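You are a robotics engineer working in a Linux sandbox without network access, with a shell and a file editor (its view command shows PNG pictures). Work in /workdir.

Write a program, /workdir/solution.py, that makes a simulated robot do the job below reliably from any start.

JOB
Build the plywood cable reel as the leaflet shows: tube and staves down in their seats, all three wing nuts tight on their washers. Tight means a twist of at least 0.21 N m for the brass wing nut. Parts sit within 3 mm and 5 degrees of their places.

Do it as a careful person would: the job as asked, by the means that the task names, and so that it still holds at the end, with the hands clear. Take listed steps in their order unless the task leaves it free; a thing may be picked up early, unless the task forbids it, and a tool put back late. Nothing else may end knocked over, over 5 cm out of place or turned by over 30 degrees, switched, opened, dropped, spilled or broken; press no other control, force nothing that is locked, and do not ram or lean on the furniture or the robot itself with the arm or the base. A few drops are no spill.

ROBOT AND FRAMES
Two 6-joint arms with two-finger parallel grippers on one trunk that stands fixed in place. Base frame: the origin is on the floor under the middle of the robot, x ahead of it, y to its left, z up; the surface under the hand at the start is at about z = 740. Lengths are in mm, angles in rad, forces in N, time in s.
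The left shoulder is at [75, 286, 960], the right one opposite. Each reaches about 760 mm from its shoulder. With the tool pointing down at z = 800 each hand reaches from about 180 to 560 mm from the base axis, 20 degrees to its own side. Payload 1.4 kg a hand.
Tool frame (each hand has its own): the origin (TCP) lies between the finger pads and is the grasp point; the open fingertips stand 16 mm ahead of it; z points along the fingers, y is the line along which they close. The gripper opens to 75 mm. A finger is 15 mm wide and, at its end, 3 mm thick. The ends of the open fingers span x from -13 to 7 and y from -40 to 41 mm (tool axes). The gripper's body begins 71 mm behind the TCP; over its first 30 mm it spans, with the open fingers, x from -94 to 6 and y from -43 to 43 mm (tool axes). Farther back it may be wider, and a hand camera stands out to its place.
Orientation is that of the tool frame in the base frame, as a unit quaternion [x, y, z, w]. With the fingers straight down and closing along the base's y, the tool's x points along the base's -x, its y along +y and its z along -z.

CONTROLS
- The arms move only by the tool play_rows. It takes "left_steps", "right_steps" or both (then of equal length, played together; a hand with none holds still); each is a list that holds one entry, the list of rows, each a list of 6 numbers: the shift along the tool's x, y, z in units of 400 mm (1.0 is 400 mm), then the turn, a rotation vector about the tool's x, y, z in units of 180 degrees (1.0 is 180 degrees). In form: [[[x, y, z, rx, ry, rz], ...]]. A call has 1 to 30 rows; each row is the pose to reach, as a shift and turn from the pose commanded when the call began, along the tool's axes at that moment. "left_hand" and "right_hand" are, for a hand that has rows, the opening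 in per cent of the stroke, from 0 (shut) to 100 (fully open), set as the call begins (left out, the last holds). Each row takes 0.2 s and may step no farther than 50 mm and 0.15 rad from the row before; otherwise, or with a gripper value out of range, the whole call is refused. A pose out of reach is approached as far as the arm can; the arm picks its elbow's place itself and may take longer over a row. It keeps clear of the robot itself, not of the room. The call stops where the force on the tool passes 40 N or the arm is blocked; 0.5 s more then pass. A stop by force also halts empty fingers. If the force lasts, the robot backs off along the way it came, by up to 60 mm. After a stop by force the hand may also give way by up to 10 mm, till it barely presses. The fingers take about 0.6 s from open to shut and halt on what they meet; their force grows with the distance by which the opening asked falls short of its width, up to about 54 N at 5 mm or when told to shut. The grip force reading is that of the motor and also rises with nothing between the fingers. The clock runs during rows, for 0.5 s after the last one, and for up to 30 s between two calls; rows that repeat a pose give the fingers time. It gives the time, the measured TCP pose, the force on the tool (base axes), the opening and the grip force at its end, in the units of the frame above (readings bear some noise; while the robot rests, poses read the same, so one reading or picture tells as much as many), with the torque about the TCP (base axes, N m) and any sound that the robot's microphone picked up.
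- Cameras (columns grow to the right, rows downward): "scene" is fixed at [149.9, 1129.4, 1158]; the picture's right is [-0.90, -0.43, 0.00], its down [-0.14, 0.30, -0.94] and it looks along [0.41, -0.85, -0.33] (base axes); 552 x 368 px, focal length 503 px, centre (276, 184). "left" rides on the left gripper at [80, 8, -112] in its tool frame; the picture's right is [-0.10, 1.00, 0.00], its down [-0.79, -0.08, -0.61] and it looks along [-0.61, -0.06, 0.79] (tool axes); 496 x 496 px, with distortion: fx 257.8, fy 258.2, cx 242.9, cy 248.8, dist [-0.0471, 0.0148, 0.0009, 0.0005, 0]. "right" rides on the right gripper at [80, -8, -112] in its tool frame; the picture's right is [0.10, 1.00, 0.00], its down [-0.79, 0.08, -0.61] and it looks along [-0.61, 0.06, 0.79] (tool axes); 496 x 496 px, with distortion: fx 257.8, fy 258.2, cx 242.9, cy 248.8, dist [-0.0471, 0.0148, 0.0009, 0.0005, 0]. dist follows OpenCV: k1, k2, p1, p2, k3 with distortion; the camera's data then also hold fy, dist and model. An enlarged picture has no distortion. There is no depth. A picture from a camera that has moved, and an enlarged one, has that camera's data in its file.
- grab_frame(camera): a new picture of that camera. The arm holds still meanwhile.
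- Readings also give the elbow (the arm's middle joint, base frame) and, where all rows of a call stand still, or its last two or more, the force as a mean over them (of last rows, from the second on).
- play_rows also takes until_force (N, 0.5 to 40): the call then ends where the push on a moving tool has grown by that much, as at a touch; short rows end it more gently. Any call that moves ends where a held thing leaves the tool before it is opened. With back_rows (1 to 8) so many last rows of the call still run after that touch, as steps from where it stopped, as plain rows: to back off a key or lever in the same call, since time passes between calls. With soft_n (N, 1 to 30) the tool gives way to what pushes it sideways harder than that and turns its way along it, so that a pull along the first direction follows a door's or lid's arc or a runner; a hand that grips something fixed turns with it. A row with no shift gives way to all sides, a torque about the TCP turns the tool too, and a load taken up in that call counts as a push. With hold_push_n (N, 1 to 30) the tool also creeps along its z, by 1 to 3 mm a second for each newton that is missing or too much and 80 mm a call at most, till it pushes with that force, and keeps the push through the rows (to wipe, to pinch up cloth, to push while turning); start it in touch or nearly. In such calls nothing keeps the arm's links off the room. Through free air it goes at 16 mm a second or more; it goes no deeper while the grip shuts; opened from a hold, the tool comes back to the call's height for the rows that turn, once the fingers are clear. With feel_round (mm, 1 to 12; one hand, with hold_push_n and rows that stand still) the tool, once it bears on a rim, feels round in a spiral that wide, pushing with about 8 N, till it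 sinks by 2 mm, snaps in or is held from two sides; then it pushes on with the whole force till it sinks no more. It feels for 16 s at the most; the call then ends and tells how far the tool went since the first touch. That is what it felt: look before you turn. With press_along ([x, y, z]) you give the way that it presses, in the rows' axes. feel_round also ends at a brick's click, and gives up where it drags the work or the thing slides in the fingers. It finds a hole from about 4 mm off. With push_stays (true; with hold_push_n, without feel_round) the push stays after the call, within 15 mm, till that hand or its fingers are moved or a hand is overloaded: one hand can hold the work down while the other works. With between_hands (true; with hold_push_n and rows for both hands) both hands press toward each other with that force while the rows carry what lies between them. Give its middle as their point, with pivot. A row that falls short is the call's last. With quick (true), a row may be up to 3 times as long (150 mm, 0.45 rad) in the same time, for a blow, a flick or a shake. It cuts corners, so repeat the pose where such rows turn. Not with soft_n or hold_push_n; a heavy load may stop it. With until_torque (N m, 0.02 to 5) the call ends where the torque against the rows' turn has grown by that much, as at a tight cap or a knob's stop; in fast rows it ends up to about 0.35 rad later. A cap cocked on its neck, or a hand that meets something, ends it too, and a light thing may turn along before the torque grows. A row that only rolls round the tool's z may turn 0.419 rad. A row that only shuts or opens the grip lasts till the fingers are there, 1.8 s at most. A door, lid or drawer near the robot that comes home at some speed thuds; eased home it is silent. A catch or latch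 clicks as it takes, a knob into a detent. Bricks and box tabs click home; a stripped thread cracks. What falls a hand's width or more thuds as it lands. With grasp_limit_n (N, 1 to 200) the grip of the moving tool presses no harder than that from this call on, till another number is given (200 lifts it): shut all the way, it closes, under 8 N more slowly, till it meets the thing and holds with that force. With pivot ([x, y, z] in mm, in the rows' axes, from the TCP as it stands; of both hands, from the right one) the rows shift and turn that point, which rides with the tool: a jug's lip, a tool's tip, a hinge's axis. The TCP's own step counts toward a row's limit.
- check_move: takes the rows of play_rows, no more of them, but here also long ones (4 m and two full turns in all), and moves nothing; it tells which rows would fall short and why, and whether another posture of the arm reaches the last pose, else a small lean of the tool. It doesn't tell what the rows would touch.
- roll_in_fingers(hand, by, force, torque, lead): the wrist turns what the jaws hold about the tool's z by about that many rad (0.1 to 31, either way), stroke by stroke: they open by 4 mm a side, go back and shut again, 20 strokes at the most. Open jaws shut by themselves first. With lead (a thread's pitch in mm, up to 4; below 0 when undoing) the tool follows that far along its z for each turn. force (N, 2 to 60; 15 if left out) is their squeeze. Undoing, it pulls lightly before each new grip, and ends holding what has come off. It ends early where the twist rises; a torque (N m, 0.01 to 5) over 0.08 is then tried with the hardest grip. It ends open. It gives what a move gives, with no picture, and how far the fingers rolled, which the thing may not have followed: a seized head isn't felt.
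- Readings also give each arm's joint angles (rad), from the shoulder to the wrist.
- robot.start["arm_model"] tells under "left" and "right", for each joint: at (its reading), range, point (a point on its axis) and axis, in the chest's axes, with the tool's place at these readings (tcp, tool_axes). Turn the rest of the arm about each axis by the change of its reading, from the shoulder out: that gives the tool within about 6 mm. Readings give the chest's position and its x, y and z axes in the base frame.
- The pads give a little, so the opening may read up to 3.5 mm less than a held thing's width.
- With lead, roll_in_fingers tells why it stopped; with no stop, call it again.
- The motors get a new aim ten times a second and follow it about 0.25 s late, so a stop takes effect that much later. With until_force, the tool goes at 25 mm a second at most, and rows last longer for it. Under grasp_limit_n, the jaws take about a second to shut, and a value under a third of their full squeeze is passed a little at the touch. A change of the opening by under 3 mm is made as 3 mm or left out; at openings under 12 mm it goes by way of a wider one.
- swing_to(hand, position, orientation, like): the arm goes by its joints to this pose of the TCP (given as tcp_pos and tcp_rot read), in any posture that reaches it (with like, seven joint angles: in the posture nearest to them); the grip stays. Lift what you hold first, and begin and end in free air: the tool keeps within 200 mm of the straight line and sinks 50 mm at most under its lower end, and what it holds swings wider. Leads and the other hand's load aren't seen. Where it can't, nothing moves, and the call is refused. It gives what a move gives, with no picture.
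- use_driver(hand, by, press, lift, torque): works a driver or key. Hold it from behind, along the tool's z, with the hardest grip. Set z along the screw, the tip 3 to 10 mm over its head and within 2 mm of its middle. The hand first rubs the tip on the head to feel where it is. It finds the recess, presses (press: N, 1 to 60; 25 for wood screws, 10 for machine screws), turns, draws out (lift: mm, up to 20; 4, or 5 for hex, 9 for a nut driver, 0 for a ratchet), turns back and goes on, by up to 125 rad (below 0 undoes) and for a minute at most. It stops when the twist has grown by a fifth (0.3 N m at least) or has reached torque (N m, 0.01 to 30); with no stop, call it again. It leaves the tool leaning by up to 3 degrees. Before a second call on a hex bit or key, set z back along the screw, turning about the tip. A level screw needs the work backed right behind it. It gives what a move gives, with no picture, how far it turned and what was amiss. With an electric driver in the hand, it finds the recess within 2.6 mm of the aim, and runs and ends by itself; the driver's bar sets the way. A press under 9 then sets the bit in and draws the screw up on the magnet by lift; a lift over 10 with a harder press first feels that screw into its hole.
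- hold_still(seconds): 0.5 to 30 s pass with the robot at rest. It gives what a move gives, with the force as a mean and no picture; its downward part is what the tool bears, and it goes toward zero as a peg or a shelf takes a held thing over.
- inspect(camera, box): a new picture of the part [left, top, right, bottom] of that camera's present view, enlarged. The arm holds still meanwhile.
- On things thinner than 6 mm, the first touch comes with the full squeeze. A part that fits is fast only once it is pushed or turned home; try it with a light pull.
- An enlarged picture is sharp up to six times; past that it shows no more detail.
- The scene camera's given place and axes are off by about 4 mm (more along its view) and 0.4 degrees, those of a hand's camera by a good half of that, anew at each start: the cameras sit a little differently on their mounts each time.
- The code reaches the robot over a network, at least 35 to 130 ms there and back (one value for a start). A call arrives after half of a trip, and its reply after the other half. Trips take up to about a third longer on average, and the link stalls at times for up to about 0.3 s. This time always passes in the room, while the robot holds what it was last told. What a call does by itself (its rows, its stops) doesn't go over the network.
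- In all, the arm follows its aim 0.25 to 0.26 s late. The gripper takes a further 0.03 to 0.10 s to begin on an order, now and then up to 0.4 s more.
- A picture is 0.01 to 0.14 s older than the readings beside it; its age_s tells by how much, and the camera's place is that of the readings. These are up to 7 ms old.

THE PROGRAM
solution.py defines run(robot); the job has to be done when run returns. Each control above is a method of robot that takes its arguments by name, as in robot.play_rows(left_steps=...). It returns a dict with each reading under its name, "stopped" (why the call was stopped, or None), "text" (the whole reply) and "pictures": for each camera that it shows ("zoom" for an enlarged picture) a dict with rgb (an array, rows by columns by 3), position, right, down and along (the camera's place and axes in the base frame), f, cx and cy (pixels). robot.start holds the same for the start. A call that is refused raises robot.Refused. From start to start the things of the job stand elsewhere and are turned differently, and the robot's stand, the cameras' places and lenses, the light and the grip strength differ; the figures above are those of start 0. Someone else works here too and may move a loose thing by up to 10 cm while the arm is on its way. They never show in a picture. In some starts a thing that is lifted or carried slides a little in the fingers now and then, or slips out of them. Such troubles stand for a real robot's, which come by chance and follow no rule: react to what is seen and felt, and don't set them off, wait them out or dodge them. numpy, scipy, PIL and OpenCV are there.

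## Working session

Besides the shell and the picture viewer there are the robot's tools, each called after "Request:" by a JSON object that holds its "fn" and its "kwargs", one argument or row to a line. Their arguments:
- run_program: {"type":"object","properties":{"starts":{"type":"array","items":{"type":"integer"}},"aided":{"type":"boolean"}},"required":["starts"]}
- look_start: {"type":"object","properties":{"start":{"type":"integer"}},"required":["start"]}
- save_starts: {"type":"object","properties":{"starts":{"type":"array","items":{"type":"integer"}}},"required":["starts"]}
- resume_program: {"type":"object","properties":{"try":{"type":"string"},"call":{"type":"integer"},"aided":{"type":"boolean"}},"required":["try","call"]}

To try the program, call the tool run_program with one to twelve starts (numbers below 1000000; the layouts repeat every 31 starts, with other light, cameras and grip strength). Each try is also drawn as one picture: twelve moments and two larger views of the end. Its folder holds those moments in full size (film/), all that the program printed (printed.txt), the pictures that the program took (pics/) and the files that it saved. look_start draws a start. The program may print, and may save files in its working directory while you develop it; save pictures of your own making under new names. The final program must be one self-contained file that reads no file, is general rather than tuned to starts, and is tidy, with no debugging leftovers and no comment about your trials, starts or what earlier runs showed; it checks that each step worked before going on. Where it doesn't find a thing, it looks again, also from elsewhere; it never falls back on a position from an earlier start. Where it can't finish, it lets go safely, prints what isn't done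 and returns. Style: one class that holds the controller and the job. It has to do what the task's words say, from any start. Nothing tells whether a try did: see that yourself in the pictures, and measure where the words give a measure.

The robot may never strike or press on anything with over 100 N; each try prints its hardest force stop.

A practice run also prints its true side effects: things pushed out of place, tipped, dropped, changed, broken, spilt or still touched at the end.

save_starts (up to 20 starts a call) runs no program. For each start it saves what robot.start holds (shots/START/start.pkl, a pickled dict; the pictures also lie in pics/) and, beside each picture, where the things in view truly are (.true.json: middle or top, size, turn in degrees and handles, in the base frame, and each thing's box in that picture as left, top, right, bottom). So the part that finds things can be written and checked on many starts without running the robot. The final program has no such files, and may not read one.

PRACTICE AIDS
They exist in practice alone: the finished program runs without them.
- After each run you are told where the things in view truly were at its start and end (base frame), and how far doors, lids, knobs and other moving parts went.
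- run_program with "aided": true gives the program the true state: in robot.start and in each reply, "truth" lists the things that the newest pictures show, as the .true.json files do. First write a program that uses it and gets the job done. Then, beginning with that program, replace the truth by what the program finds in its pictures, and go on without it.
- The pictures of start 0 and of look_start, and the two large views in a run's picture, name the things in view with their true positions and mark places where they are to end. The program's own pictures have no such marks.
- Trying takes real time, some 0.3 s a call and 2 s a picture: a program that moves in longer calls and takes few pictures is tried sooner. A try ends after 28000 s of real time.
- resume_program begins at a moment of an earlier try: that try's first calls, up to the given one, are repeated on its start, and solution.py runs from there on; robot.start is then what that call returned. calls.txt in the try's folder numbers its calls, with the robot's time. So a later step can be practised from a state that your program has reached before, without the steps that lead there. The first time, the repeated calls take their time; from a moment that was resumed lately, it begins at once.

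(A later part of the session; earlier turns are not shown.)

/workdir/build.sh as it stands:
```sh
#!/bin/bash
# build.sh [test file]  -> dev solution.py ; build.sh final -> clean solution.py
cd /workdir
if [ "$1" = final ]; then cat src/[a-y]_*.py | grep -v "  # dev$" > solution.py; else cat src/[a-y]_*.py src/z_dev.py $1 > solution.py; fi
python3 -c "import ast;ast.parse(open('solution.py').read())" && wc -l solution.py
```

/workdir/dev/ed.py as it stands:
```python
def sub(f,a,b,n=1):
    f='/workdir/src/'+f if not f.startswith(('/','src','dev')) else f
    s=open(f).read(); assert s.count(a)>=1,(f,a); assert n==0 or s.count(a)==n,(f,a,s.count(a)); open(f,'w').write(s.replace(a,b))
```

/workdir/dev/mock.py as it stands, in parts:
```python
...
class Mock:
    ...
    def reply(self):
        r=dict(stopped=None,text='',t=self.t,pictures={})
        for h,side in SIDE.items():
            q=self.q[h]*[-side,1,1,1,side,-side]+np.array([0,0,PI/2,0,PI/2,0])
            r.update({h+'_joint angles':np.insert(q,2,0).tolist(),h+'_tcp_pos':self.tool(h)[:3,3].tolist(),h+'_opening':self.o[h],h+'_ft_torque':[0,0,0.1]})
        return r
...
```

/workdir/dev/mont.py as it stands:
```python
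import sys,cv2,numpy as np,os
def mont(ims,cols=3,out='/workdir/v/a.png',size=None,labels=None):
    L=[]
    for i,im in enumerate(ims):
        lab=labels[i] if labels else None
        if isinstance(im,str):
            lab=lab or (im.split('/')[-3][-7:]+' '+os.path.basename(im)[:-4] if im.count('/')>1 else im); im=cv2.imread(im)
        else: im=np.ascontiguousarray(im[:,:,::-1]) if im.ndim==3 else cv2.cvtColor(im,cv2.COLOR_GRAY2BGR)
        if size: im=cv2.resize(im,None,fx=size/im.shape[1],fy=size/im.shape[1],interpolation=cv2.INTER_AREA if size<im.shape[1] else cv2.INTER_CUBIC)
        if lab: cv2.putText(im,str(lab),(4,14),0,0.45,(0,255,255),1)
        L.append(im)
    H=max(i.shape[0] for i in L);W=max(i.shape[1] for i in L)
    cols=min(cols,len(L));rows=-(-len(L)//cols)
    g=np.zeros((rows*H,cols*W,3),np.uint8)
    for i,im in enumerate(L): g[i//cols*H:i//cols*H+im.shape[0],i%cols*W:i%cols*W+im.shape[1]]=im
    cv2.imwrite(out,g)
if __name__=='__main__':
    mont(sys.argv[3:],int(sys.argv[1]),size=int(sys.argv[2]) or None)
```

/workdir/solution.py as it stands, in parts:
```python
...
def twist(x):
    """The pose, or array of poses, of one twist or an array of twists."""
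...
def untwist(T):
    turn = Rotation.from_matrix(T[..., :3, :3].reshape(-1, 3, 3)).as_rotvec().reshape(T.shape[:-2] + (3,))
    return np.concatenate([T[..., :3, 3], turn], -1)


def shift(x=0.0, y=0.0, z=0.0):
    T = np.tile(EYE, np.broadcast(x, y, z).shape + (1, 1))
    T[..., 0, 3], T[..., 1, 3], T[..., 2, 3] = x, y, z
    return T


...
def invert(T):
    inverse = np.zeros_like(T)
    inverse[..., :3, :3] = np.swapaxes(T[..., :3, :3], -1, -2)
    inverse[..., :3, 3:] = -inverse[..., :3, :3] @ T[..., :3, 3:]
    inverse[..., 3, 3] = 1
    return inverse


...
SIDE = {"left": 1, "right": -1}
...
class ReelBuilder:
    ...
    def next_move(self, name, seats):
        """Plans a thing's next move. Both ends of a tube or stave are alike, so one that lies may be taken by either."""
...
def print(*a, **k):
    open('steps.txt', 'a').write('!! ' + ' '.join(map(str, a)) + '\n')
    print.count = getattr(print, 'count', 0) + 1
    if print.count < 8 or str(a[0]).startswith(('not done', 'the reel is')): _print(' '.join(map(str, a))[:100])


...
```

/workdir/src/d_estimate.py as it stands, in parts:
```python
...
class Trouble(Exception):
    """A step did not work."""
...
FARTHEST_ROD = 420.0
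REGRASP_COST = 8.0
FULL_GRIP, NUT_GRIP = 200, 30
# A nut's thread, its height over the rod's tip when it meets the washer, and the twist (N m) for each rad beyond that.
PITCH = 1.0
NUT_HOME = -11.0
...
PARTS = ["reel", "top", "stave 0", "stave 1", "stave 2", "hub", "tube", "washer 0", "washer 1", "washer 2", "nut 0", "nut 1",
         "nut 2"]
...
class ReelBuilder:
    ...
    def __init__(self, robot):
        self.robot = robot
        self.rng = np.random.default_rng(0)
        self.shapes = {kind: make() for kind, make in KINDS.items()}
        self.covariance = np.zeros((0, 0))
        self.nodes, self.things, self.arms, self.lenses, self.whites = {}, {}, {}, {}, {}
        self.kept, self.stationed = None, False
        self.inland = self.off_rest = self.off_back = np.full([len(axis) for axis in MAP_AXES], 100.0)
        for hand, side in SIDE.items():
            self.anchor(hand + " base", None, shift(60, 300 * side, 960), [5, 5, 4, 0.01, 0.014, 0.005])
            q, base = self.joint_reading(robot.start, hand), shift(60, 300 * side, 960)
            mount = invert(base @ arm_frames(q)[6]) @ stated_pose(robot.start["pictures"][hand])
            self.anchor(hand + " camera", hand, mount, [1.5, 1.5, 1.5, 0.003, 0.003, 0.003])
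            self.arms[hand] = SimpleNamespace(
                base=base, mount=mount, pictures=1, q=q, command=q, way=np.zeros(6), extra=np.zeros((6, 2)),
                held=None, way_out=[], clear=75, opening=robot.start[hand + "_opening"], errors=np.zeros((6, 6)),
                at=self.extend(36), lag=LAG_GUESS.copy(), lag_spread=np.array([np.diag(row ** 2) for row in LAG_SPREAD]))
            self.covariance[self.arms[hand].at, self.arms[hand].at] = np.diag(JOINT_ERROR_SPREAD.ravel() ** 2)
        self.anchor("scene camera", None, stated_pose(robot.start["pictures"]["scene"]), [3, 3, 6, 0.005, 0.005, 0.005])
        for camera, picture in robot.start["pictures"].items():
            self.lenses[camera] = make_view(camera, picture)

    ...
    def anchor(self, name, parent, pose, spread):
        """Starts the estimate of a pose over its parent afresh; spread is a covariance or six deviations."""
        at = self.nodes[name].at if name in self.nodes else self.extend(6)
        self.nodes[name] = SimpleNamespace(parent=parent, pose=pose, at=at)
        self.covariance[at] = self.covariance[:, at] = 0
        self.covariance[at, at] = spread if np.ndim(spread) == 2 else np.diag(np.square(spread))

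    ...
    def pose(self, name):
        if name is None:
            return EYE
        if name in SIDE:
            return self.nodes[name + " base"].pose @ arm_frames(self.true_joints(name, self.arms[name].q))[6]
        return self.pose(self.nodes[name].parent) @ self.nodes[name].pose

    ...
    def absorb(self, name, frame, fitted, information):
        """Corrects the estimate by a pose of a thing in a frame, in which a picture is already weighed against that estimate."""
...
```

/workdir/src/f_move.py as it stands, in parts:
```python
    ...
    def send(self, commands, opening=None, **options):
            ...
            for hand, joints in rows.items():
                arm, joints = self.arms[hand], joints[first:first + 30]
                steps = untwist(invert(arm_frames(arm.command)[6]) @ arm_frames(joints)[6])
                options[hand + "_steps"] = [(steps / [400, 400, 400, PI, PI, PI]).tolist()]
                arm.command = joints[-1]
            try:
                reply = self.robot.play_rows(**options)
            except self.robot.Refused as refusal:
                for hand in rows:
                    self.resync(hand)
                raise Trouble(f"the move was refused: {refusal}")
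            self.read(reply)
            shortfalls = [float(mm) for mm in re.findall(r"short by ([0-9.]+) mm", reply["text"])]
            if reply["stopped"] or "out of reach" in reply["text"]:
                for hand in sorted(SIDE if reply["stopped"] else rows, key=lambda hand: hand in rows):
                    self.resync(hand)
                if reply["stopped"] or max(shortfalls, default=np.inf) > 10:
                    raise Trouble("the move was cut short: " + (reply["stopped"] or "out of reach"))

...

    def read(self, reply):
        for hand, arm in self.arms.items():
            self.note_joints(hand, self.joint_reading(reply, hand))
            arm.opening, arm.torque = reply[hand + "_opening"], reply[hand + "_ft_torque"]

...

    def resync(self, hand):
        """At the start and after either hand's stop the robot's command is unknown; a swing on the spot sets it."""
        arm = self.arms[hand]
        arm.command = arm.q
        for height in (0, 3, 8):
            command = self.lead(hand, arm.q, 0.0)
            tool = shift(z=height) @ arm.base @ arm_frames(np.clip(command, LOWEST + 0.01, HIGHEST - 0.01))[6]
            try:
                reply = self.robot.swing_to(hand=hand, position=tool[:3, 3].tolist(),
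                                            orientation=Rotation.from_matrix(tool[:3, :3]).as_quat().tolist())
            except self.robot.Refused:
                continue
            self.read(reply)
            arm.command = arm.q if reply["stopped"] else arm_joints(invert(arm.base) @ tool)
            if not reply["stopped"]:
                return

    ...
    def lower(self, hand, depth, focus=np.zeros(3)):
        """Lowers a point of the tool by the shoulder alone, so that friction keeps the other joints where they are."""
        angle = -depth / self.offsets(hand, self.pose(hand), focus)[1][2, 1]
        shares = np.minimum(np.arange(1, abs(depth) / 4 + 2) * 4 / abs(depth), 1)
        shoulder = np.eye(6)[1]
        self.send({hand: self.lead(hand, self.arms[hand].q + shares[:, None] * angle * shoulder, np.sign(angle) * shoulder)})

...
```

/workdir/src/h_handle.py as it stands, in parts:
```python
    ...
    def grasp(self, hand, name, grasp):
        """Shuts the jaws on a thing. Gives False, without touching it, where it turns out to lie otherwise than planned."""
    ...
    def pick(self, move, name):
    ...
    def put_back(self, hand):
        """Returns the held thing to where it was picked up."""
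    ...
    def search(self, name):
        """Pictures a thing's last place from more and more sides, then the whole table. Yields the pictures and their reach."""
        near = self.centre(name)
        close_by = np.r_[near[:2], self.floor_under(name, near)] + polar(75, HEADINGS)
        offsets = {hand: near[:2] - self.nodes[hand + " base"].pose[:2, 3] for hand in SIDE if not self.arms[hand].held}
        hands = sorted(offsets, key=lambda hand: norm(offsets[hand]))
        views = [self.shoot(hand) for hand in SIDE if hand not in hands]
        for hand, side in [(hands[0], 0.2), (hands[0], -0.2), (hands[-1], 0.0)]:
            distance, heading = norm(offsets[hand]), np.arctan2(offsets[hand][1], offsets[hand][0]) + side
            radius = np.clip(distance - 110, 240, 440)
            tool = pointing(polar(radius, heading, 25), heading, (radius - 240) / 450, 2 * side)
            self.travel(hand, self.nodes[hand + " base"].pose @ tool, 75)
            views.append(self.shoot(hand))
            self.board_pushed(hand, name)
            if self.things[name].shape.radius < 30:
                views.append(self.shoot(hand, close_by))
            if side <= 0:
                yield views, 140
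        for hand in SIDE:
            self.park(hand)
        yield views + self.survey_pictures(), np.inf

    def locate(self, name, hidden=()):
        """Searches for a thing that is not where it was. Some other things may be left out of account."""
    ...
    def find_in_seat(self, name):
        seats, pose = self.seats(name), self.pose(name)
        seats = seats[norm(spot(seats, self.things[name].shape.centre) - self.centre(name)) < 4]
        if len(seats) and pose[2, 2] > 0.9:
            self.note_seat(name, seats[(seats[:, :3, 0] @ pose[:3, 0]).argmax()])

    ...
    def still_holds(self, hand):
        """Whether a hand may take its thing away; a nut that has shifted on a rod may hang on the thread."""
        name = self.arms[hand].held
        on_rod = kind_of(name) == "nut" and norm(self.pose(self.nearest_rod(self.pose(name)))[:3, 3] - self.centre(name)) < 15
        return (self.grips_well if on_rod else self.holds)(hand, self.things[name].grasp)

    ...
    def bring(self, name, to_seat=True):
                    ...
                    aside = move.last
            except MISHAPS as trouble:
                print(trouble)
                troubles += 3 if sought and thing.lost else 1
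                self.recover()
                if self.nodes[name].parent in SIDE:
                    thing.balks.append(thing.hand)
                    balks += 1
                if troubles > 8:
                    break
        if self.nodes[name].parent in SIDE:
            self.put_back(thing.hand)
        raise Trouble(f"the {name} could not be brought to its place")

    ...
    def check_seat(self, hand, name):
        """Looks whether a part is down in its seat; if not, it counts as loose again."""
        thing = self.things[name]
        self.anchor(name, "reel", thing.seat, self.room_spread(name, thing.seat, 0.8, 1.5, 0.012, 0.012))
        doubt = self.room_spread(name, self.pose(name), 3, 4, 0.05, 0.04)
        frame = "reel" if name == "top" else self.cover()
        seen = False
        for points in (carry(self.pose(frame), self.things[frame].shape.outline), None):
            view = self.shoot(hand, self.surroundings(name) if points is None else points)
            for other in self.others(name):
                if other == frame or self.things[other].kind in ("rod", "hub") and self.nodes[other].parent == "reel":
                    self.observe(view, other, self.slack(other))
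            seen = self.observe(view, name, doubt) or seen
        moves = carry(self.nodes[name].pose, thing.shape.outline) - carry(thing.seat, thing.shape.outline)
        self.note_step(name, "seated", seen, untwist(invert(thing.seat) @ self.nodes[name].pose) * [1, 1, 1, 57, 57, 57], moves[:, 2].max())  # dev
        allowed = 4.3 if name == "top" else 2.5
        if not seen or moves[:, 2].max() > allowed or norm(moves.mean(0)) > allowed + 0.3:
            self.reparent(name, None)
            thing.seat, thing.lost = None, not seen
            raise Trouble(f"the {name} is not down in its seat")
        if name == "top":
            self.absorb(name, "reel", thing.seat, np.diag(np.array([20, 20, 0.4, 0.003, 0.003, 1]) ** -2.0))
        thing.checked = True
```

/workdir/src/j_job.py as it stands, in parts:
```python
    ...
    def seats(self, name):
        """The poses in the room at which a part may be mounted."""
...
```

```bash
cd /workdir; python3 - <<'E'
exec(open('/workdir/dev/ed.py').read())
sub('f_move.py','''                for hand in rows:
                    self.resync(hand)
                raise Trouble(f"the move was refused''','''                self.resync_arms(rows)
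                raise Trouble(f"the move was refused''')
sub('f_move.py','''                for hand in sorted(SIDE if reply["stopped"] else rows, key=lambda hand: hand in rows):
                    self.resync(hand)
''','''                self.resync_arms(rows)
''')
sub('f_move.py','''    def resync(self, hand):
        """At the start and after either hand's stop the robot's command is unknown; a swing on the spot sets it."""
''','''    def resync_arms(self, busy=()):
        """At the start and after a stop of either arm, what the robot commands to both is unknown."""
        for hand in sorted(SIDE, key=lambda hand: hand in busy):
            self.resync(hand)

    def resync(self, hand):
        """Sets an arm's command by a swing to where its hand stands."""
''')
sub('j_job.py','''            for hand in SIDE:
                self.resync(hand)
''','''            self.resync_arms()
''')
sub('f_move.py','''    def read(self, reply):
''','''    def read(self, reply):
        self.clock = reply["t"]
''')
sub('d_estimate.py','self.kept, self.stationed = None, False','self.kept, self.stationed, self.clock = None, False, 0.0')
sub('d_estimate.py','''REGRASP_COST = 8.0
''','''REGRASP_COST = 8.0
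# Seconds after which a step that goes wrong is no longer repeated.
PATIENCE = 2400.0
''')
sub('h_handle.py','if troubles > 8:','if troubles > 8 or self.clock > PATIENCE:')
sub('h_handle.py','''            self.absorb(name, "reel", thing.seat, np.diag(np.array([20, 20, 0.4, 0.003, 0.003, 1]) ** -2.0))
''','''            flat = thing.seat @ twist(untwist(invert(thing.seat) @ self.nodes[name].pose) * [1, 1, 0, 0, 0, 1])
            self.absorb(name, "reel", flat, np.diag(np.array([0, 0, 2.5, 300, 300, 0]) ** 2))
''')
E
grep -n "resync\|self.clock" src/*.py | cut -c1-120; cat > /tmp/m5.py <<'E'
exec(open('/workdir/dev/mock.py').read())
np.set_printoptions(precision=2,suppress=True)
ol=load
def load(*a):
    m,b=ol(*a); b.clock=0; return m,b
# top check with the new tail
m,b=load('047_start67',297); b.find_in_seat('top'); b.observe=lambda *a:True; b.check_seat('left','top'); print('top',b.things['top'].checked,np.linalg.eigvalsh(b.covariance).min())
# a stop
m,b=load('047_start84',sorted(int(f[-8:-4]) for f in glob.glob('/workdir/runs/047_start84/snap*'))[-4])
op=m.play_rows
def stop(**k):
    r=op(**k); r['stopped']='test'; return r
m.play_rows=stop; sw=m.swing_to; m.swing_to=lambda **k:(print('swing',k['hand']),sw(**k))[1]
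try: b.lower('left',-5)
except Trouble as t: print(t,b.clock)
m.play_rows=op; m.swing_to=sw
name=[n for n in PARTS[-3:] if not b.things[n].checked][0]
m.grip=lambda:b.width; oo=b.observe; b.observe=lambda *a:True
mv=b.next_move(name,b.seats(name)); b.width=mv.grasp.width or 12; b.pick(mv,name); print(b.still_holds(mv.hand)); b.put_back(mv.hand)
b.observe=oo
b.anchor(name,None,b.pose('top')@shift(100),np.ones(6)); b.locate_reel=lambda:print('locate_reel called')
try: b.locate(name)
except Trouble as t: print(t)
E
timeout 300 python3 /tmp/m5.py 2>&1 | tail -14; ./build.sh final; awk 'length>130' solution.py | wc -l; grep -n "dev\|note_step\|note_fit\|note_find\|note_settle" solution.py | head; python3 -m pyflakes solution.py 2>&1 | head; grep -c "" solution.py; python3 - <<'E'
import pickle
d=pickle.load(open('/workdir/runs/047_start74/log.pkl','rb'))
print([ (n,'t' in r) for n,k,r in d['log'][:4]])
E
```

```text
src/d_estimate.py:91:        self.kept, self.stationed, self.clock = None, False, 0.0
src/f_move.py:42:                self.resync_arms(rows)
src/f_move.py:47:                self.resync_arms(rows)
src/f_move.py:80:        self.clock = reply["t"]
src/f_move.py:102:    def resync_arms(self, busy=()):
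src/f_move.py:105:            self.resync(hand)
src/f_move.py:107:    def resync(self, hand):
src/h_handle.py:282:                if troubles > 8 or self.clock > PATIENCE:
src/j_job.py:184:            self.resync_arms()
    top seated True [0. 0. 0. 0. 0. 0.] 0.0
top True 9.806363542907555e-10
   STOP 274 test
swing right
swing left
the move was cut short: test 1.1
    plan nut 0 r5/34 r2/20 l1/5
    nut 0 regrasp [-5.26  1.79  9.76]
    nut 0 regrasp [-4.08  2.03  9.49]
    nut 0 regrasp [-4.15  2.11  9.63]
True
locate_reel called
    find nut 0 0.63 [443.  84. 746.] 84
    find nut 0 0.68 [439.  86. 752.] 93
2614 solution.py
0
821:        """Starts the estimate of a pose over its parent afresh; spread is a covariance or six deviations."""
1102:        """The covariance of a thing at a pose whose centre may be off by these deviations in the room's axes."""
1220:        def spread(view, pose, *deviations):
1222:            return self.room_spread(name, pose, *deviations) + A @ view.spread @ A.T
python3.13: No module named pyflakes
2614
[('swing_to', True), ('swing_to', True), ('play_rows', True), ('grab_frame', False)]
```

```bash
cd /workdir; cp -r src bak/048; cp solution.py bak/048_solution.py
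```

```text
(no output)
```

Request:
{"fn": "run_program", "kwargs": {
  "starts": [105,106,107,108],
  "aided": false
}}

```text
start 105: the program ran to its end; ended at 1275 s after 818 calls; force stops 0; side effects: none; picture: runs/048_start105/film.png
truly, at the start (base frame, mm): bottom flange with tie rods middle [550.0, -3.0, 820.0], turned 3.0 degrees; arbor tube middle [645.0, 195.0, 808.0], turned 111.0 degrees; drum stave middle [262.0, -182.0, 803.0], turned -179.0 degrees; drum stave middle [453.0, -390.0, 803.0], turned 8.0 degrees; drum stave middle [703.0, -313.0, 803.0], turned -83.0 degrees; top flange middle [406.0, 342.0, 764.0], turned -34.0 degrees; hub plate middle [560.0, -225.0, 748.0], turned -90.0 degrees; wide washer middle [400.0, -181.0, 757.0], turned -90.0 degrees; wide washer middle [400.0, -225.0, 757.0], turned -90.0 degrees; wide washer middle [400.0, -269.0, 757.0], turned -90.0 degrees; brass wing nut middle [331.0, -303.0, 746.0], turned 119.0 degrees; brass wing nut middle [331.0, -96.0, 745.0], turned 111.0 degrees; brass wing nut middle [458.0, -273.0, 745.0], turned -36.0 degrees; hardware board middle [365.0, -225.0, 748.0], turned -90.0 degrees; flange rest middle [372.0, 263.0, 752.0], turned -97.0 degrees
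truly, at the end (base frame, mm): bottom flange with tie rods middle [356.0, 48.0, 820.0], turned 1.0 degrees; arbor tube middle [356.0, 49.0, 814.0], turned 167.0 degrees; drum stave middle [310.0, 20.0, 809.0], turned -149.0 degrees; drum stave middle [356.0, 102.0, 809.0], turned 90.0 degrees; top flange middle [357.0, 48.0, 875.0], turned 1.0 degrees; hub plate middle [357.0, 48.0, 892.0], turned 0.0 degrees; wide washer middle [399.0, 24.0, 887.0], turned -90.0 degrees; wide washer middle [357.0, 97.0, 887.0], turned -45.0 degrees; brass wing nut middle [356.0, 96.0, 897.0], turned -168.0 degrees; brass wing nut middle [398.0, 25.0, 897.0], turned 155.0 degrees; flange rest middle [372.0, 262.0, 752.0], turned -97.0 degrees; hardware board middle [369.0, -225.0, 748.0], turned -91.0 degrees
the board is not quite where it was
the reel is built and its nuts are tight

start 106: the program ran to its end; ended at 1256 s after 777 calls; force stops 0; side effects: none; picture: runs/048_start106/film.png
truly, at the start (base frame, mm): bottom flange with tie rods middle [491.0, 210.0, 820.0], turned 86.0 degrees; arbor tube middle [643.0, 414.0, 808.0], turned -153.0 degrees; drum stave middle [249.0, -194.0, 803.0], turned -13.0 degrees; drum stave middle [435.0, -190.0, 803.0], turned 59.0 degrees; drum stave middle [582.0, -193.0, 803.0], turned 60.0 degrees; top flange middle [383.0, 517.0, 768.0], turned -96.0 degrees; hub plate middle [572.0, -22.0, 748.0], turned -91.0 degrees; wide washer middle [360.0, 11.0, 757.0], turned -87.0 degrees; wide washer middle [362.0, -33.0, 757.0], turned -87.0 degrees; wide washer middle [365.0, -77.0, 757.0], turned -87.0 degrees; brass wing nut middle [295.0, 99.0, 745.0], turned 161.0 degrees; brass wing nut middle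 [321.0, -260.0, 745.0], turned -31.0 degrees; brass wing nut middle [264.0, 211.0, 745.0], turned -105.0 degrees; hardware board middle [328.0, -35.0, 748.0], turned -87.0 degrees; flange rest middle [383.0, 517.0, 752.0], turned -96.0 degrees
truly, at the end (base frame, mm): bottom flange with tie rods middle [454.0, 213.0, 820.0], turned 86.0 degrees; arbor tube middle [453.0, 214.0, 814.0], turned -170.0 degrees; drum stave middle [484.0, 258.0, 809.0], turned 55.0 degrees; drum stave middle [477.0, 165.0, 809.0], turned -64.0 degrees; drum stave middle [399.0, 218.0, 809.0], turned 176.0 degrees; top flange middle [453.0, 214.0, 875.0], turned 86.0 degrees; hub plate middle [453.0, 214.0, 892.0], turned -154.0 degrees; wide washer middle [481.0, 253.0, 887.0], turned -165.0 degrees; wide washer middle [475.0, 170.0, 887.0], turned -39.0 degrees; wide washer middle [406.0, 217.0, 887.0], turned -45.0 degrees; brass wing nut middle [481.0, 253.0, 897.0], turned -151.0 degrees; brass wing nut middle [474.0, 170.0, 897.0], turned 179.0 degrees; brass wing nut middle [406.0, 217.0, 897.0], turned -139.0 degrees; flange rest middle [383.0, 517.0, 752.0], turned -96.0 degrees
the stave 1 has slid in the fingers
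the reel is built and its nuts are tight

start 107: the program ran to its end; ended at 1137 s after 750 calls; force stops 0; side effects: none; picture: runs/048_start107/film.png
truly, at the start (base frame, mm): bottom flange with tie rods middle [575.0, 243.0, 820.0], turned -91.0 degrees; arbor tube middle [781.0, 490.0, 808.0], turned 74.0 degrees; drum stave middle [408.0, -204.0, 803.0], turned -12.0 degrees; drum stave middle [516.0, -190.0, 803.0], turned -134.0 degrees; drum stave middle [711.0, -128.0, 803.0], turned 84.0 degrees; top flange middle [567.0, 607.0, 768.0], turned -103.0 degrees; hub plate middle [641.0, 2.0, 748.0], turned -153.0 degrees; wide washer middle [487.0, 20.0, 757.0], turned -89.0 degrees; wide washer middle [488.0, -24.0, 757.0], turned -89.0 degrees; wide washer middle [488.0, -68.0, 757.0], turned -89.0 degrees; brass wing nut middle [392.0, 371.0, 745.0], turned -58.0 degrees; brass wing nut middle [434.0, -57.0, 753.0], turned -154.0 degrees; brass wing nut middle [386.0, 297.0, 745.0], turned 17.0 degrees; hardware board middle [453.0, -24.0, 748.0], turned -89.0 degrees
truly, at the end (base frame, mm): bottom flange with tie rods middle [460.0, 220.0, 820.0], turned -108.0 degrees; arbor tube middle [459.0, 220.0, 814.0], turned 57.0 degrees; drum stave middle [511.0, 203.0, 809.0], turned -18.0 degrees; drum stave middle [420.0, 183.0, 809.0], turned -138.0 degrees; drum stave middle [448.0, 273.0, 809.0], turned 102.0 degrees; top flange middle [459.0, 220.0, 875.0], turned 132.0 degrees; hub plate middle [460.0, 219.0, 892.0], turned -108.0 degrees; wide washer middle [506.0, 205.0, 887.0], turned -49.0 degrees; wide washer middle [450.0, 267.0, 887.0], turned -17.0 degrees; brass wing nut middle [450.0, 267.0, 897.0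], turned 27.0 degrees; brass wing nut middle [506.0, 205.0, 897.0], turned -162.0 degrees; brass wing nut middle [424.0, 188.0, 897.0], turned 43.0 degrees; flange rest middle [567.0, 607.0, 752.0], turned -103.0 degrees
the reel was not where it had been
the stave 2 has slid in the fingers
the board is not quite where it was
the reel is built and its nuts are tight

start 108: the program ran to its end; ended at 1281 s after 776 calls; force stops 0; side effects: none; picture: runs/048_start108/film.png
truly, at the start (base frame, mm): bottom flange with tie rods middle [474.0, 194.0, 820.0], turned -180.0 degrees; arbor tube middle [392.0, 417.0, 808.0], turned -127.0 degrees; drum stave middle [278.0, -222.0, 803.0], turned -102.0 degrees; drum stave middle [434.0, -292.0, 803.0], turned -88.0 degrees; drum stave middle [541.0, -196.0, 803.0], turned 116.0 degrees; top flange middle [329.0, 641.0, 762.0], turned 71.0 degrees; hub plate middle [585.0, -15.0, 748.0], turned 89.0 degrees; wide washer middle [401.0, -55.0, 757.0], turned -105.0 degrees; wide washer middle [390.0, -97.0, 757.0], turned -105.0 degrees; wide washer middle [378.0, -140.0, 757.0], turned -105.0 degrees; brass wing nut middle [281.0, 116.0, 745.0], turned -158.0 degrees; brass wing nut middle [224.0, -94.0, 745.0], turned -136.0 degrees; brass wing nut middle [477.0, -53.0, 745.0], turned 93.0 degrees; hardware board middle [356.0, -88.0, 748.0], turned -105.0 degrees
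truly, at the end (base frame, mm): bottom flange with tie rods middle [443.0, 198.0, 820.0], turned -178.0 degrees; arbor tube middle [443.0, 197.0, 814.0], turned 142.0 degrees; drum stave middle [489.0, 226.0, 809.0], turned 32.0 degrees; drum stave middle [395.0, 223.0, 809.0], turned 152.0 degrees; top flange middle [443.0, 197.0, 875.0], turned -57.0 degrees; hub plate middle [443.0, 198.0, 892.0], turned 62.0 degrees; wide washer middle [484.0, 223.0, 887.0], turned -178.0 degrees; wide washer middle [445.0, 150.0, 887.0], turned -60.0 degrees; wide washer middle [401.0, 220.0, 887.0], turned -165.0 degrees; brass wing nut middle [445.0, 150.0, 897.0], turned -174.0 degrees; brass wing nut middle [401.0, 220.0, 897.0], turned -157.0 degrees; brass wing nut middle [484.0, 223.0, 897.0], turned -154.0 degrees; flange rest middle [368.0, 551.0, 752.0], turned -72.0 degrees; hardware board middle [355.0, -91.0, 748.0], turned -105.0 degrees
the stave 1 has slid in the fingers
no free way for the left arm
the nut 1 is not on its rod
the reel is built and its nuts are tight
```

```bash
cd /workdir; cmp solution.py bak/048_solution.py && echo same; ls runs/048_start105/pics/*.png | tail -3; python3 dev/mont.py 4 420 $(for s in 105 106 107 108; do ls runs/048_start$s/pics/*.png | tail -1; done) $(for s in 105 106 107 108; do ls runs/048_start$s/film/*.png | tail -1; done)
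```

```text
same
runs/048_start105/pics/856_zoom.png
runs/048_start105/pics/867_zoom.png
runs/048_start105/pics/875_zoom.png
```

View /workdir/v/a.png

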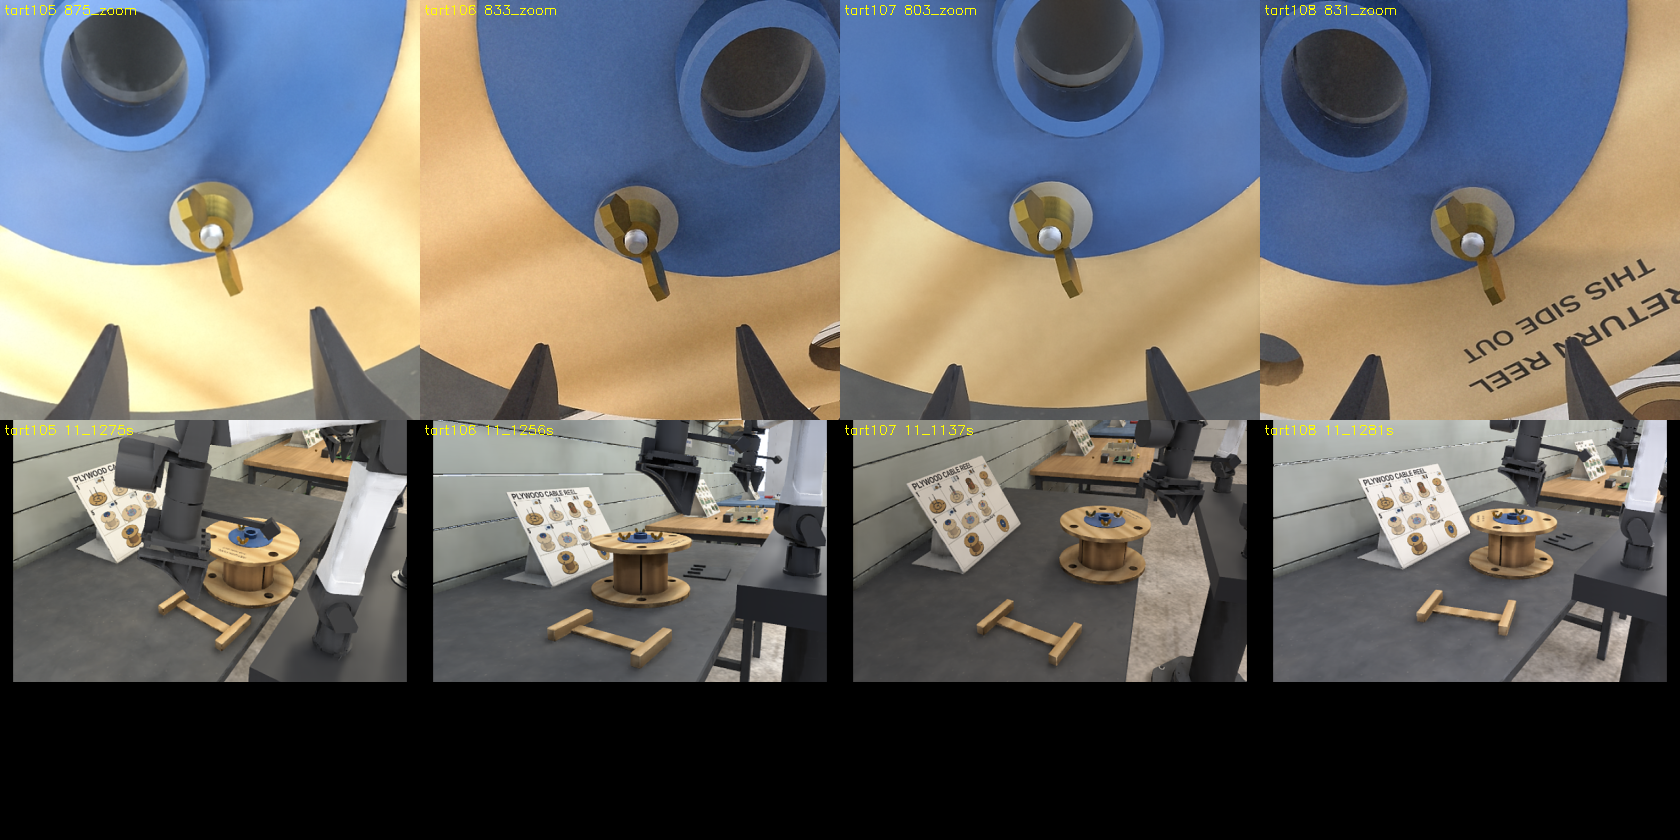

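```bash
cd /workdir; for r in 045_start110 045_start82 047_start84 047_start85 047_start74 048_start105 048_start106 048_start107 048_start108; do echo $r first $(ls -tr --time-style=+%H:%M -l runs/$r/pics/*.png | head -1 | awk '{print $6}') last $(ls -tr --time-style=+%H:%M -l runs/$r/pics/*.png | tail -1 | awk '{print $6}') film $(date -r runs/$r/film.png +%H:%M) ; done; date -r runs/046_start81/film.png +%H:%M; ls runs/048_start105; head -3 runs/048_start105/calls.txt; uptime
```

```text
045_start110 first 00:00 last 00:00 film 00:00
045_start82 first 00:00 last 00:00 film 00:00
047_start84 first 00:00 last 00:00 film 00:00
047_start85 first 00:00 last 00:00 film 00:00
047_start74 first 00:00 last 00:00 film 00:00
048_start105 first 00:00 last 00:00 film 00:00
048_start106 first 00:00 last 00:00 film 00:00
048_start107 first 00:00 last 00:00 film 00:00
048_start108 first 00:00 last 00:00 film 00:00
00:00
calls.txt
film
film.png
pics
printed.txt
solution.py
1 1.4 s swing_to
2 2.2 s swing_to
3 4.8 s play_rows
 05:41:04 up 1 day,  3:16,  0 users,  load average: 0.05, 0.04, 0.00
```

Request:
{"fn": "run_program", "kwargs": {
  "starts": [98,111,114,121],
  "aided": false
}}

```text
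start 98: the program ran to its end; ended at 1265 s after 1251 calls; force stops 1, the hardest at 40 N; side effects: none; picture: runs/049_start98/film.png
truly, at the start (base frame, mm): bottom flange with tie rods middle [507.0, 196.0, 820.0], turned 92.0 degrees; arbor tube middle [617.0, 435.0, 808.0], turned 78.0 degrees; drum stave middle [399.0, -207.0, 803.0], turned 23.0 degrees; drum stave middle [488.0, -177.0, 803.0], turned 6.0 degrees; drum stave middle [615.0, -236.0, 803.0], turned 61.0 degrees; top flange middle [446.0, 535.0, 768.0], turned -91.0 degrees; hub plate middle [612.0, -39.0, 748.0], turned -94.0 degrees; wide washer middle [431.0, 12.0, 757.0], turned -92.0 degrees; wide washer middle [430.0, -32.0, 757.0], turned -92.0 degrees; wide washer middle [428.0, -76.0, 757.0], turned -92.0 degrees; brass wing nut middle [296.0, -185.0, 745.0], turned 68.0 degrees; brass wing nut middle [320.0, -227.0, 745.0], turned 176.0 degrees; brass wing nut middle [550.0, -132.0, 745.0], turned -138.0 degrees; hardware board middle [395.0, -30.0, 748.0], turned -92.0 degrees
truly, at the end (base frame, mm): bottom flange with tie rods middle [440.0, 207.0, 820.0], turned 87.0 degrees; arbor tube middle [440.0, 208.0, 814.0], turned 34.0 degrees; drum stave middle [469.0, 253.0, 809.0], turned 57.0 degrees; drum stave middle [464.0, 159.0, 809.0], turned -63.0 degrees; drum stave middle [387.0, 211.0, 809.0], turned 177.0 degrees; top flange middle [443.0, 535.0, 768.0], turned -90.0 degrees; hub plate middle [612.0, -39.0, 748.0], turned -94.0 degrees; wide washer middle [430.0, -32.0, 757.0], turned -92.0 degrees; wide washer middle [428.0, -76.0, 757.0], turned -92.0 degrees; brass wing nut middle [296.0, -185.0, 745.0], turned 68.0 degrees;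 brass wing nut middle [320.0, -227.0, 745.0], turned 176.0 degrees; flange rest middle [445.0, 535.0, 752.0], turned -90.0 degrees
the top doesn't go in
the top doesn't go in
the top doesn't go in
the top doesn't go in
the move was cut short: stopped in row 1 (left hand): the force on the tool passed its limit at 40 N (the readings are from after the stop); the commanded pose is now the measured one
the top doesn't go in
the top doesn't go in
the top doesn't go in
the top doesn't go in
the top could not be brought to its place
the top doesn't go in
the top doesn't go in
the top doesn't go in
the top doesn't go in
the top doesn't go in
the top doesn't go in
the top doesn't go in
the reel was not where it had been
the top is not where it was
the top could not be brought to its place
not done: top, hub, washer 0, washer 1, washer 2, nut 0, nut 1, nut 2

start 111: the program ran to its end; ended at 1086 s after 684 calls; force stops 0; side effects: none; picture: runs/049_start111/film.png
truly, at the start (base frame, mm): bottom flange with tie rods middle [407.0, 235.0, 820.0], turned -170.0 degrees; arbor tube middle [691.0, 219.0, 808.0], turned 155.0 degrees; drum stave middle [309.0, -262.0, 803.0], turned -152.0 degrees; drum stave middle [540.0, -285.0, 803.0], turned 144.0 degrees; drum stave middle [668.0, 18.0, 803.0], turned 3.0 degrees; top flange middle [475.0, 612.0, 765.0], turned 122.0 degrees; hub plate middle [544.0, -41.0, 748.0], turned -105.0 degrees; wide washer middle [384.0, 38.0, 757.0], turned -83.0 degrees; wide washer middle [389.0, -5.0, 757.0], turned -83.0 degrees; wide washer middle [395.0, -49.0, 757.0], turned -83.0 degrees; brass wing nut middle [420.0, -185.0, 745.0], turned 178.0 degrees; brass wing nut middle [531.0, -164.0, 745.0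], turned -154.0 degrees; brass wing nut middle [341.0, -145.0, 745.0], turned 99.0 degrees; hardware board middle [354.0, -9.0, 748.0], turned -83.0 degrees
truly, at the end (base frame, mm): bottom flange with tie rods middle [407.0, 235.0, 820.0], turned -170.0 degrees; arbor tube middle [407.0, 235.0, 814.0], turned 136.0 degrees; drum stave middle [449.0, 270.0, 809.0], turned 39.0 degrees; drum stave middle [356.0, 254.0, 809.0], turned 160.0 degrees; top flange middle [406.0, 236.0, 875.0], turned 70.0 degrees; hub plate middle [407.0, 234.0, 892.0], turned -50.0 degrees; wide washer middle [415.0, 188.0, 887.0], turned -56.0 degrees; wide washer middle [443.0, 266.0, 887.0], turned -10.0 degrees; brass wing nut middle [415.0, 188.0, 897.0], turned -140.0 degrees; brass wing nut middle [444.0, 266.0, 897.0], turned -142.0 degrees; brass wing nut middle [362.0, 252.0, 897.0], turned -126.0 degrees; flange rest middle [471.0, 533.0, 752.0], turned -93.0 degrees
the board is not quite where it was
the reel is built and its nuts are tight

start 114: the program ran to its end; ended at 1285 s after 877 calls; force stops 0; side effects: none; picture: runs/049_start114/film.png
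truly, at the start (base frame, mm): bottom flange with tie rods middle [516.0, 275.0, 820.0], turned -98.0 degrees; arbor tube middle [729.0, 330.0, 808.0], turned 23.0 degrees; drum stave middle [383.0, -150.0, 803.0], turned -69.0 degrees; drum stave middle [502.0, -128.0, 803.0], turned 12.0 degrees; drum stave middle [617.0, -185.0, 803.0], turned 58.0 degrees; top flange middle [597.0, 631.0, 764.0], turned -175.0 degrees; hub plate middle [646.0, 11.0, 748.0], turned -54.0 degrees; wide washer middle [439.0, 68.0, 757.0], turned -93.0 degrees; wide washer middle [437.0, 25.0, 757.0], turned -93.0 degrees; wide washer middle [435.0, -19.0, 757.0], turned -93.0 degrees; brass wing nut middle [506.0, 26.0, 745.0], turned 174.0 degrees; brass wing nut middle [324.0, -29.0, 749.0], turned 114.0 degrees; brass wing nut middle [333.0, 189.0, 745.0], turned 46.0 degrees; hardware board middle [402.0, 26.0, 748.0], turned -93.0 degrees
truly, at the end (base frame, mm): bottom flange with tie rods middle [446.0, 320.0, 820.0], turned -94.0 degrees; arbor tube middle [446.0, 320.0, 814.0], turned 13.0 degrees; drum stave middle [500.0, 317.0, 809.0], turned -3.0 degrees; drum stave middle [423.0, 369.0, 809.0], turned 116.0 degrees; drum stave middle [415.0, 275.0, 809.0], turned -124.0 degrees; top flange middle [447.0, 320.0, 875.0], turned 146.0 degrees; hub plate middle [447.0, 320.0, 892.0], turned -94.0 degrees; wide washer middle [424.0, 363.0, 887.0], turned -97.0 degrees; wide washer middle [494.0, 316.0, 887.0], turned -37.0 degrees; wide washer middle [419.0, 280.0, 887.0], turned -172.0 degrees; brass wing nut middle [494.0, 317.0, 897.0], turned -162.0 degrees; brass wing nut middle [419.0, 280.0, 897.0], turned -137.0 degrees; brass wing nut middle [425.0, 363.0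, 897.0], turned -134.0 degrees; flange rest middle [602.0, 548.0, 752.0], turned -80.0 degrees
the stave 1 doesn't go in
the board is not quite where it was
the reel is built and its nuts are tight

start 121: the program ran to its end; ended at 1314 s after 823 calls; force stops 2, the hardest at 40 N; side effects: none; picture: runs/049_start121/film.png
truly, at the start (base frame, mm): bottom flange with tie rods middle [489.0, 217.0, 820.0], turned -1.0 degrees; arbor tube middle [707.0, 217.0, 808.0], turned -74.0 degrees; drum stave middle [372.0, -230.0, 803.0], turned 58.0 degrees; drum stave middle [522.0, -283.0, 803.0], turned -179.0 degrees; drum stave middle [638.0, -244.0, 803.0], turned 33.0 degrees; top flange middle [578.0, 572.0, 765.0], turned -106.0 degrees; hub plate middle [708.0, -94.0, 748.0], turned 89.0 degrees; wide washer middle [437.0, -28.0, 757.0], turned -104.0 degrees; wide washer middle [426.0, -71.0, 757.0], turned -104.0 degrees; wide washer middle [415.0, -113.0, 757.0], turned -104.0 degrees; brass wing nut middle [426.0, 38.0, 745.0], turned 173.0 degrees; brass wing nut middle [359.0, 56.0, 745.0], turned -178.0 degrees; hardware board middle [392.0, -62.0, 748.0], turned -104.0 degrees; flange rest middle [525.0, 508.0, 752.0], turned -112.0 degrees
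truly, at the end (base frame, mm): bottom flange with tie rods middle [437.0, 232.0, 820.0], turned -11.0 degrees; arbor tube middle [436.0, 232.0, 814.0], turned 5.0 degrees; drum stave middle [448.0, 285.0, 809.0], turned 78.0 degrees; drum stave middle [385.0, 215.0, 809.0], turned -162.0 degrees; top flange middle [438.0, 232.0, 875.0], turned -131.0 degrees; hub plate middle [437.0, 233.0, 892.0], turned -132.0 degrees; wide washer middle [472.0, 200.0, 887.0], turned -68.0 degrees; brass wing nut middle [473.0, 200.0, 897.0], turned -159.0 degrees; brass wing nut middle [446.0, 279.0, 897.0], turned -160.0 degrees; brass wing nut middle [391.0, 217.0, 897.0], turned -171.0 degrees; flange rest middle [525.0, 507.0, 752.0], turned -112.0 degrees
the move was cut short: stopped in row 2 (left hand): the force on the tool passed its limit at 40 N (the readings are from after the stop); the commanded pose is now the measured one
the board is not quite where it was
the move was cut short: stopped in row 1 (right hand): the force on the tool passed its limit at 40 N (the readings are from after the stop); the commanded pose is now the measured one
the reel is built and its nuts are tight
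```

```bash
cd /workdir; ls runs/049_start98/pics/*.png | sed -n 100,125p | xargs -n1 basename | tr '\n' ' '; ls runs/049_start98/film
```

```text
1099_zoom.png 1100_zoom.png 1103_zoom.png 1104_zoom.png 1106_zoom.png 1107_zoom.png 1109_zoom.png 1110_zoom.png 1113_zoom.png 1114_zoom.png 1116_zoom.png 1117_zoom.png 1119_zoom.png 111_zoom.png 1120_zoom.png 1125_zoom.png 1126_zoom.png 1128_zoom.png 1130_zoom.png 1131_zoom.png 1135_zoom.png 1136_zoom.png 1138_zoom.png 1139_zoom.png 1141_zoom.png 1142_zoom.png 00_0s.png
01_51s.png
02_94s.png
03_153s.png
04_224s.png
05_313s.png
06_428s.png
07_586s.png
08_762s.png
09_940s.png
10_1099s.png
11_1265s.png
```

View /workdir/runs/049_start98/film.png

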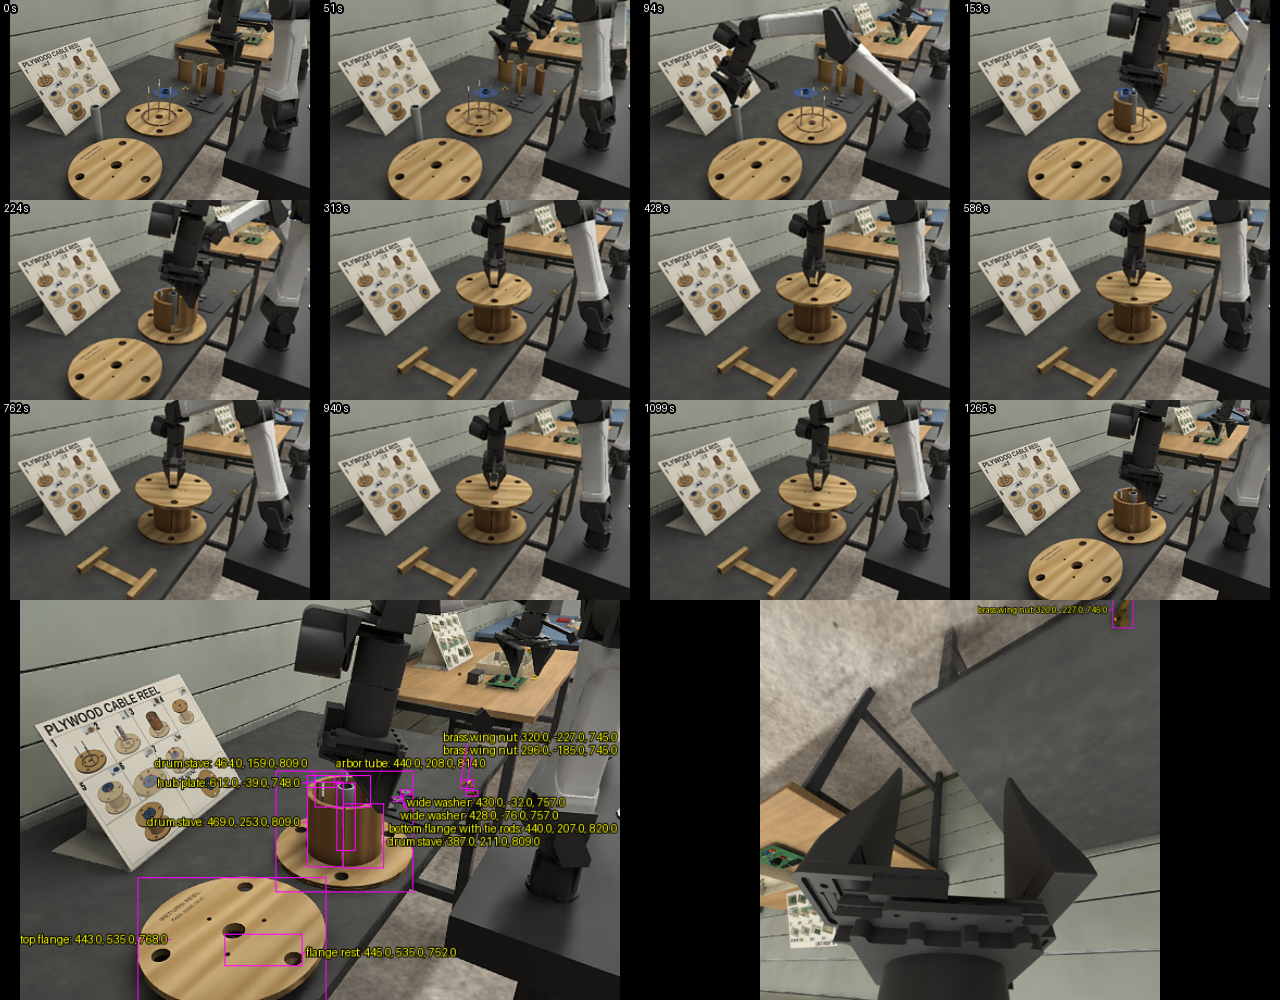

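```bash
cd /workdir && cmp solution.py bak/048_solution.py && echo "identical to tested build"; wc -l solution.py; python3 -m py_compile solution.py && echo compiles; ls -lt | head -20
```

```text
identical to tested build
2614 solution.py
compiles
total 200
drwxr-xr-x   2 agent agent   4096 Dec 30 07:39 __pycache__
drwxr-xr-x 139 agent agent   4096 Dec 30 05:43 runs
drwxr-xr-x  19 agent agent   4096 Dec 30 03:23 bak
-rw-r--r--   1 agent agent 144046 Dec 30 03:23 solution.py
drwxr-xr-x   2 agent agent   4096 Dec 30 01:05 src
drwxr-xr-x   2 agent agent   4096 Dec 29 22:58 dev
drwxr-xr-x  33 agent agent   4096 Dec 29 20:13 snaps
drwxr-xr-x 113 agent agent   4096 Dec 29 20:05 shots
-rwxr-xr-x   1 agent agent    327 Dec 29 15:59 build.sh
drwxr-xr-x   2 agent agent   4096 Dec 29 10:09 v
drwxr-xr-x   2 agent agent   4096 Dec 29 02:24 pics
drwxr-xr-x   3 agent agent   4096 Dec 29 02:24 start0
-rw-r--r--   1 agent agent    865 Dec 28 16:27 kin0.py
```

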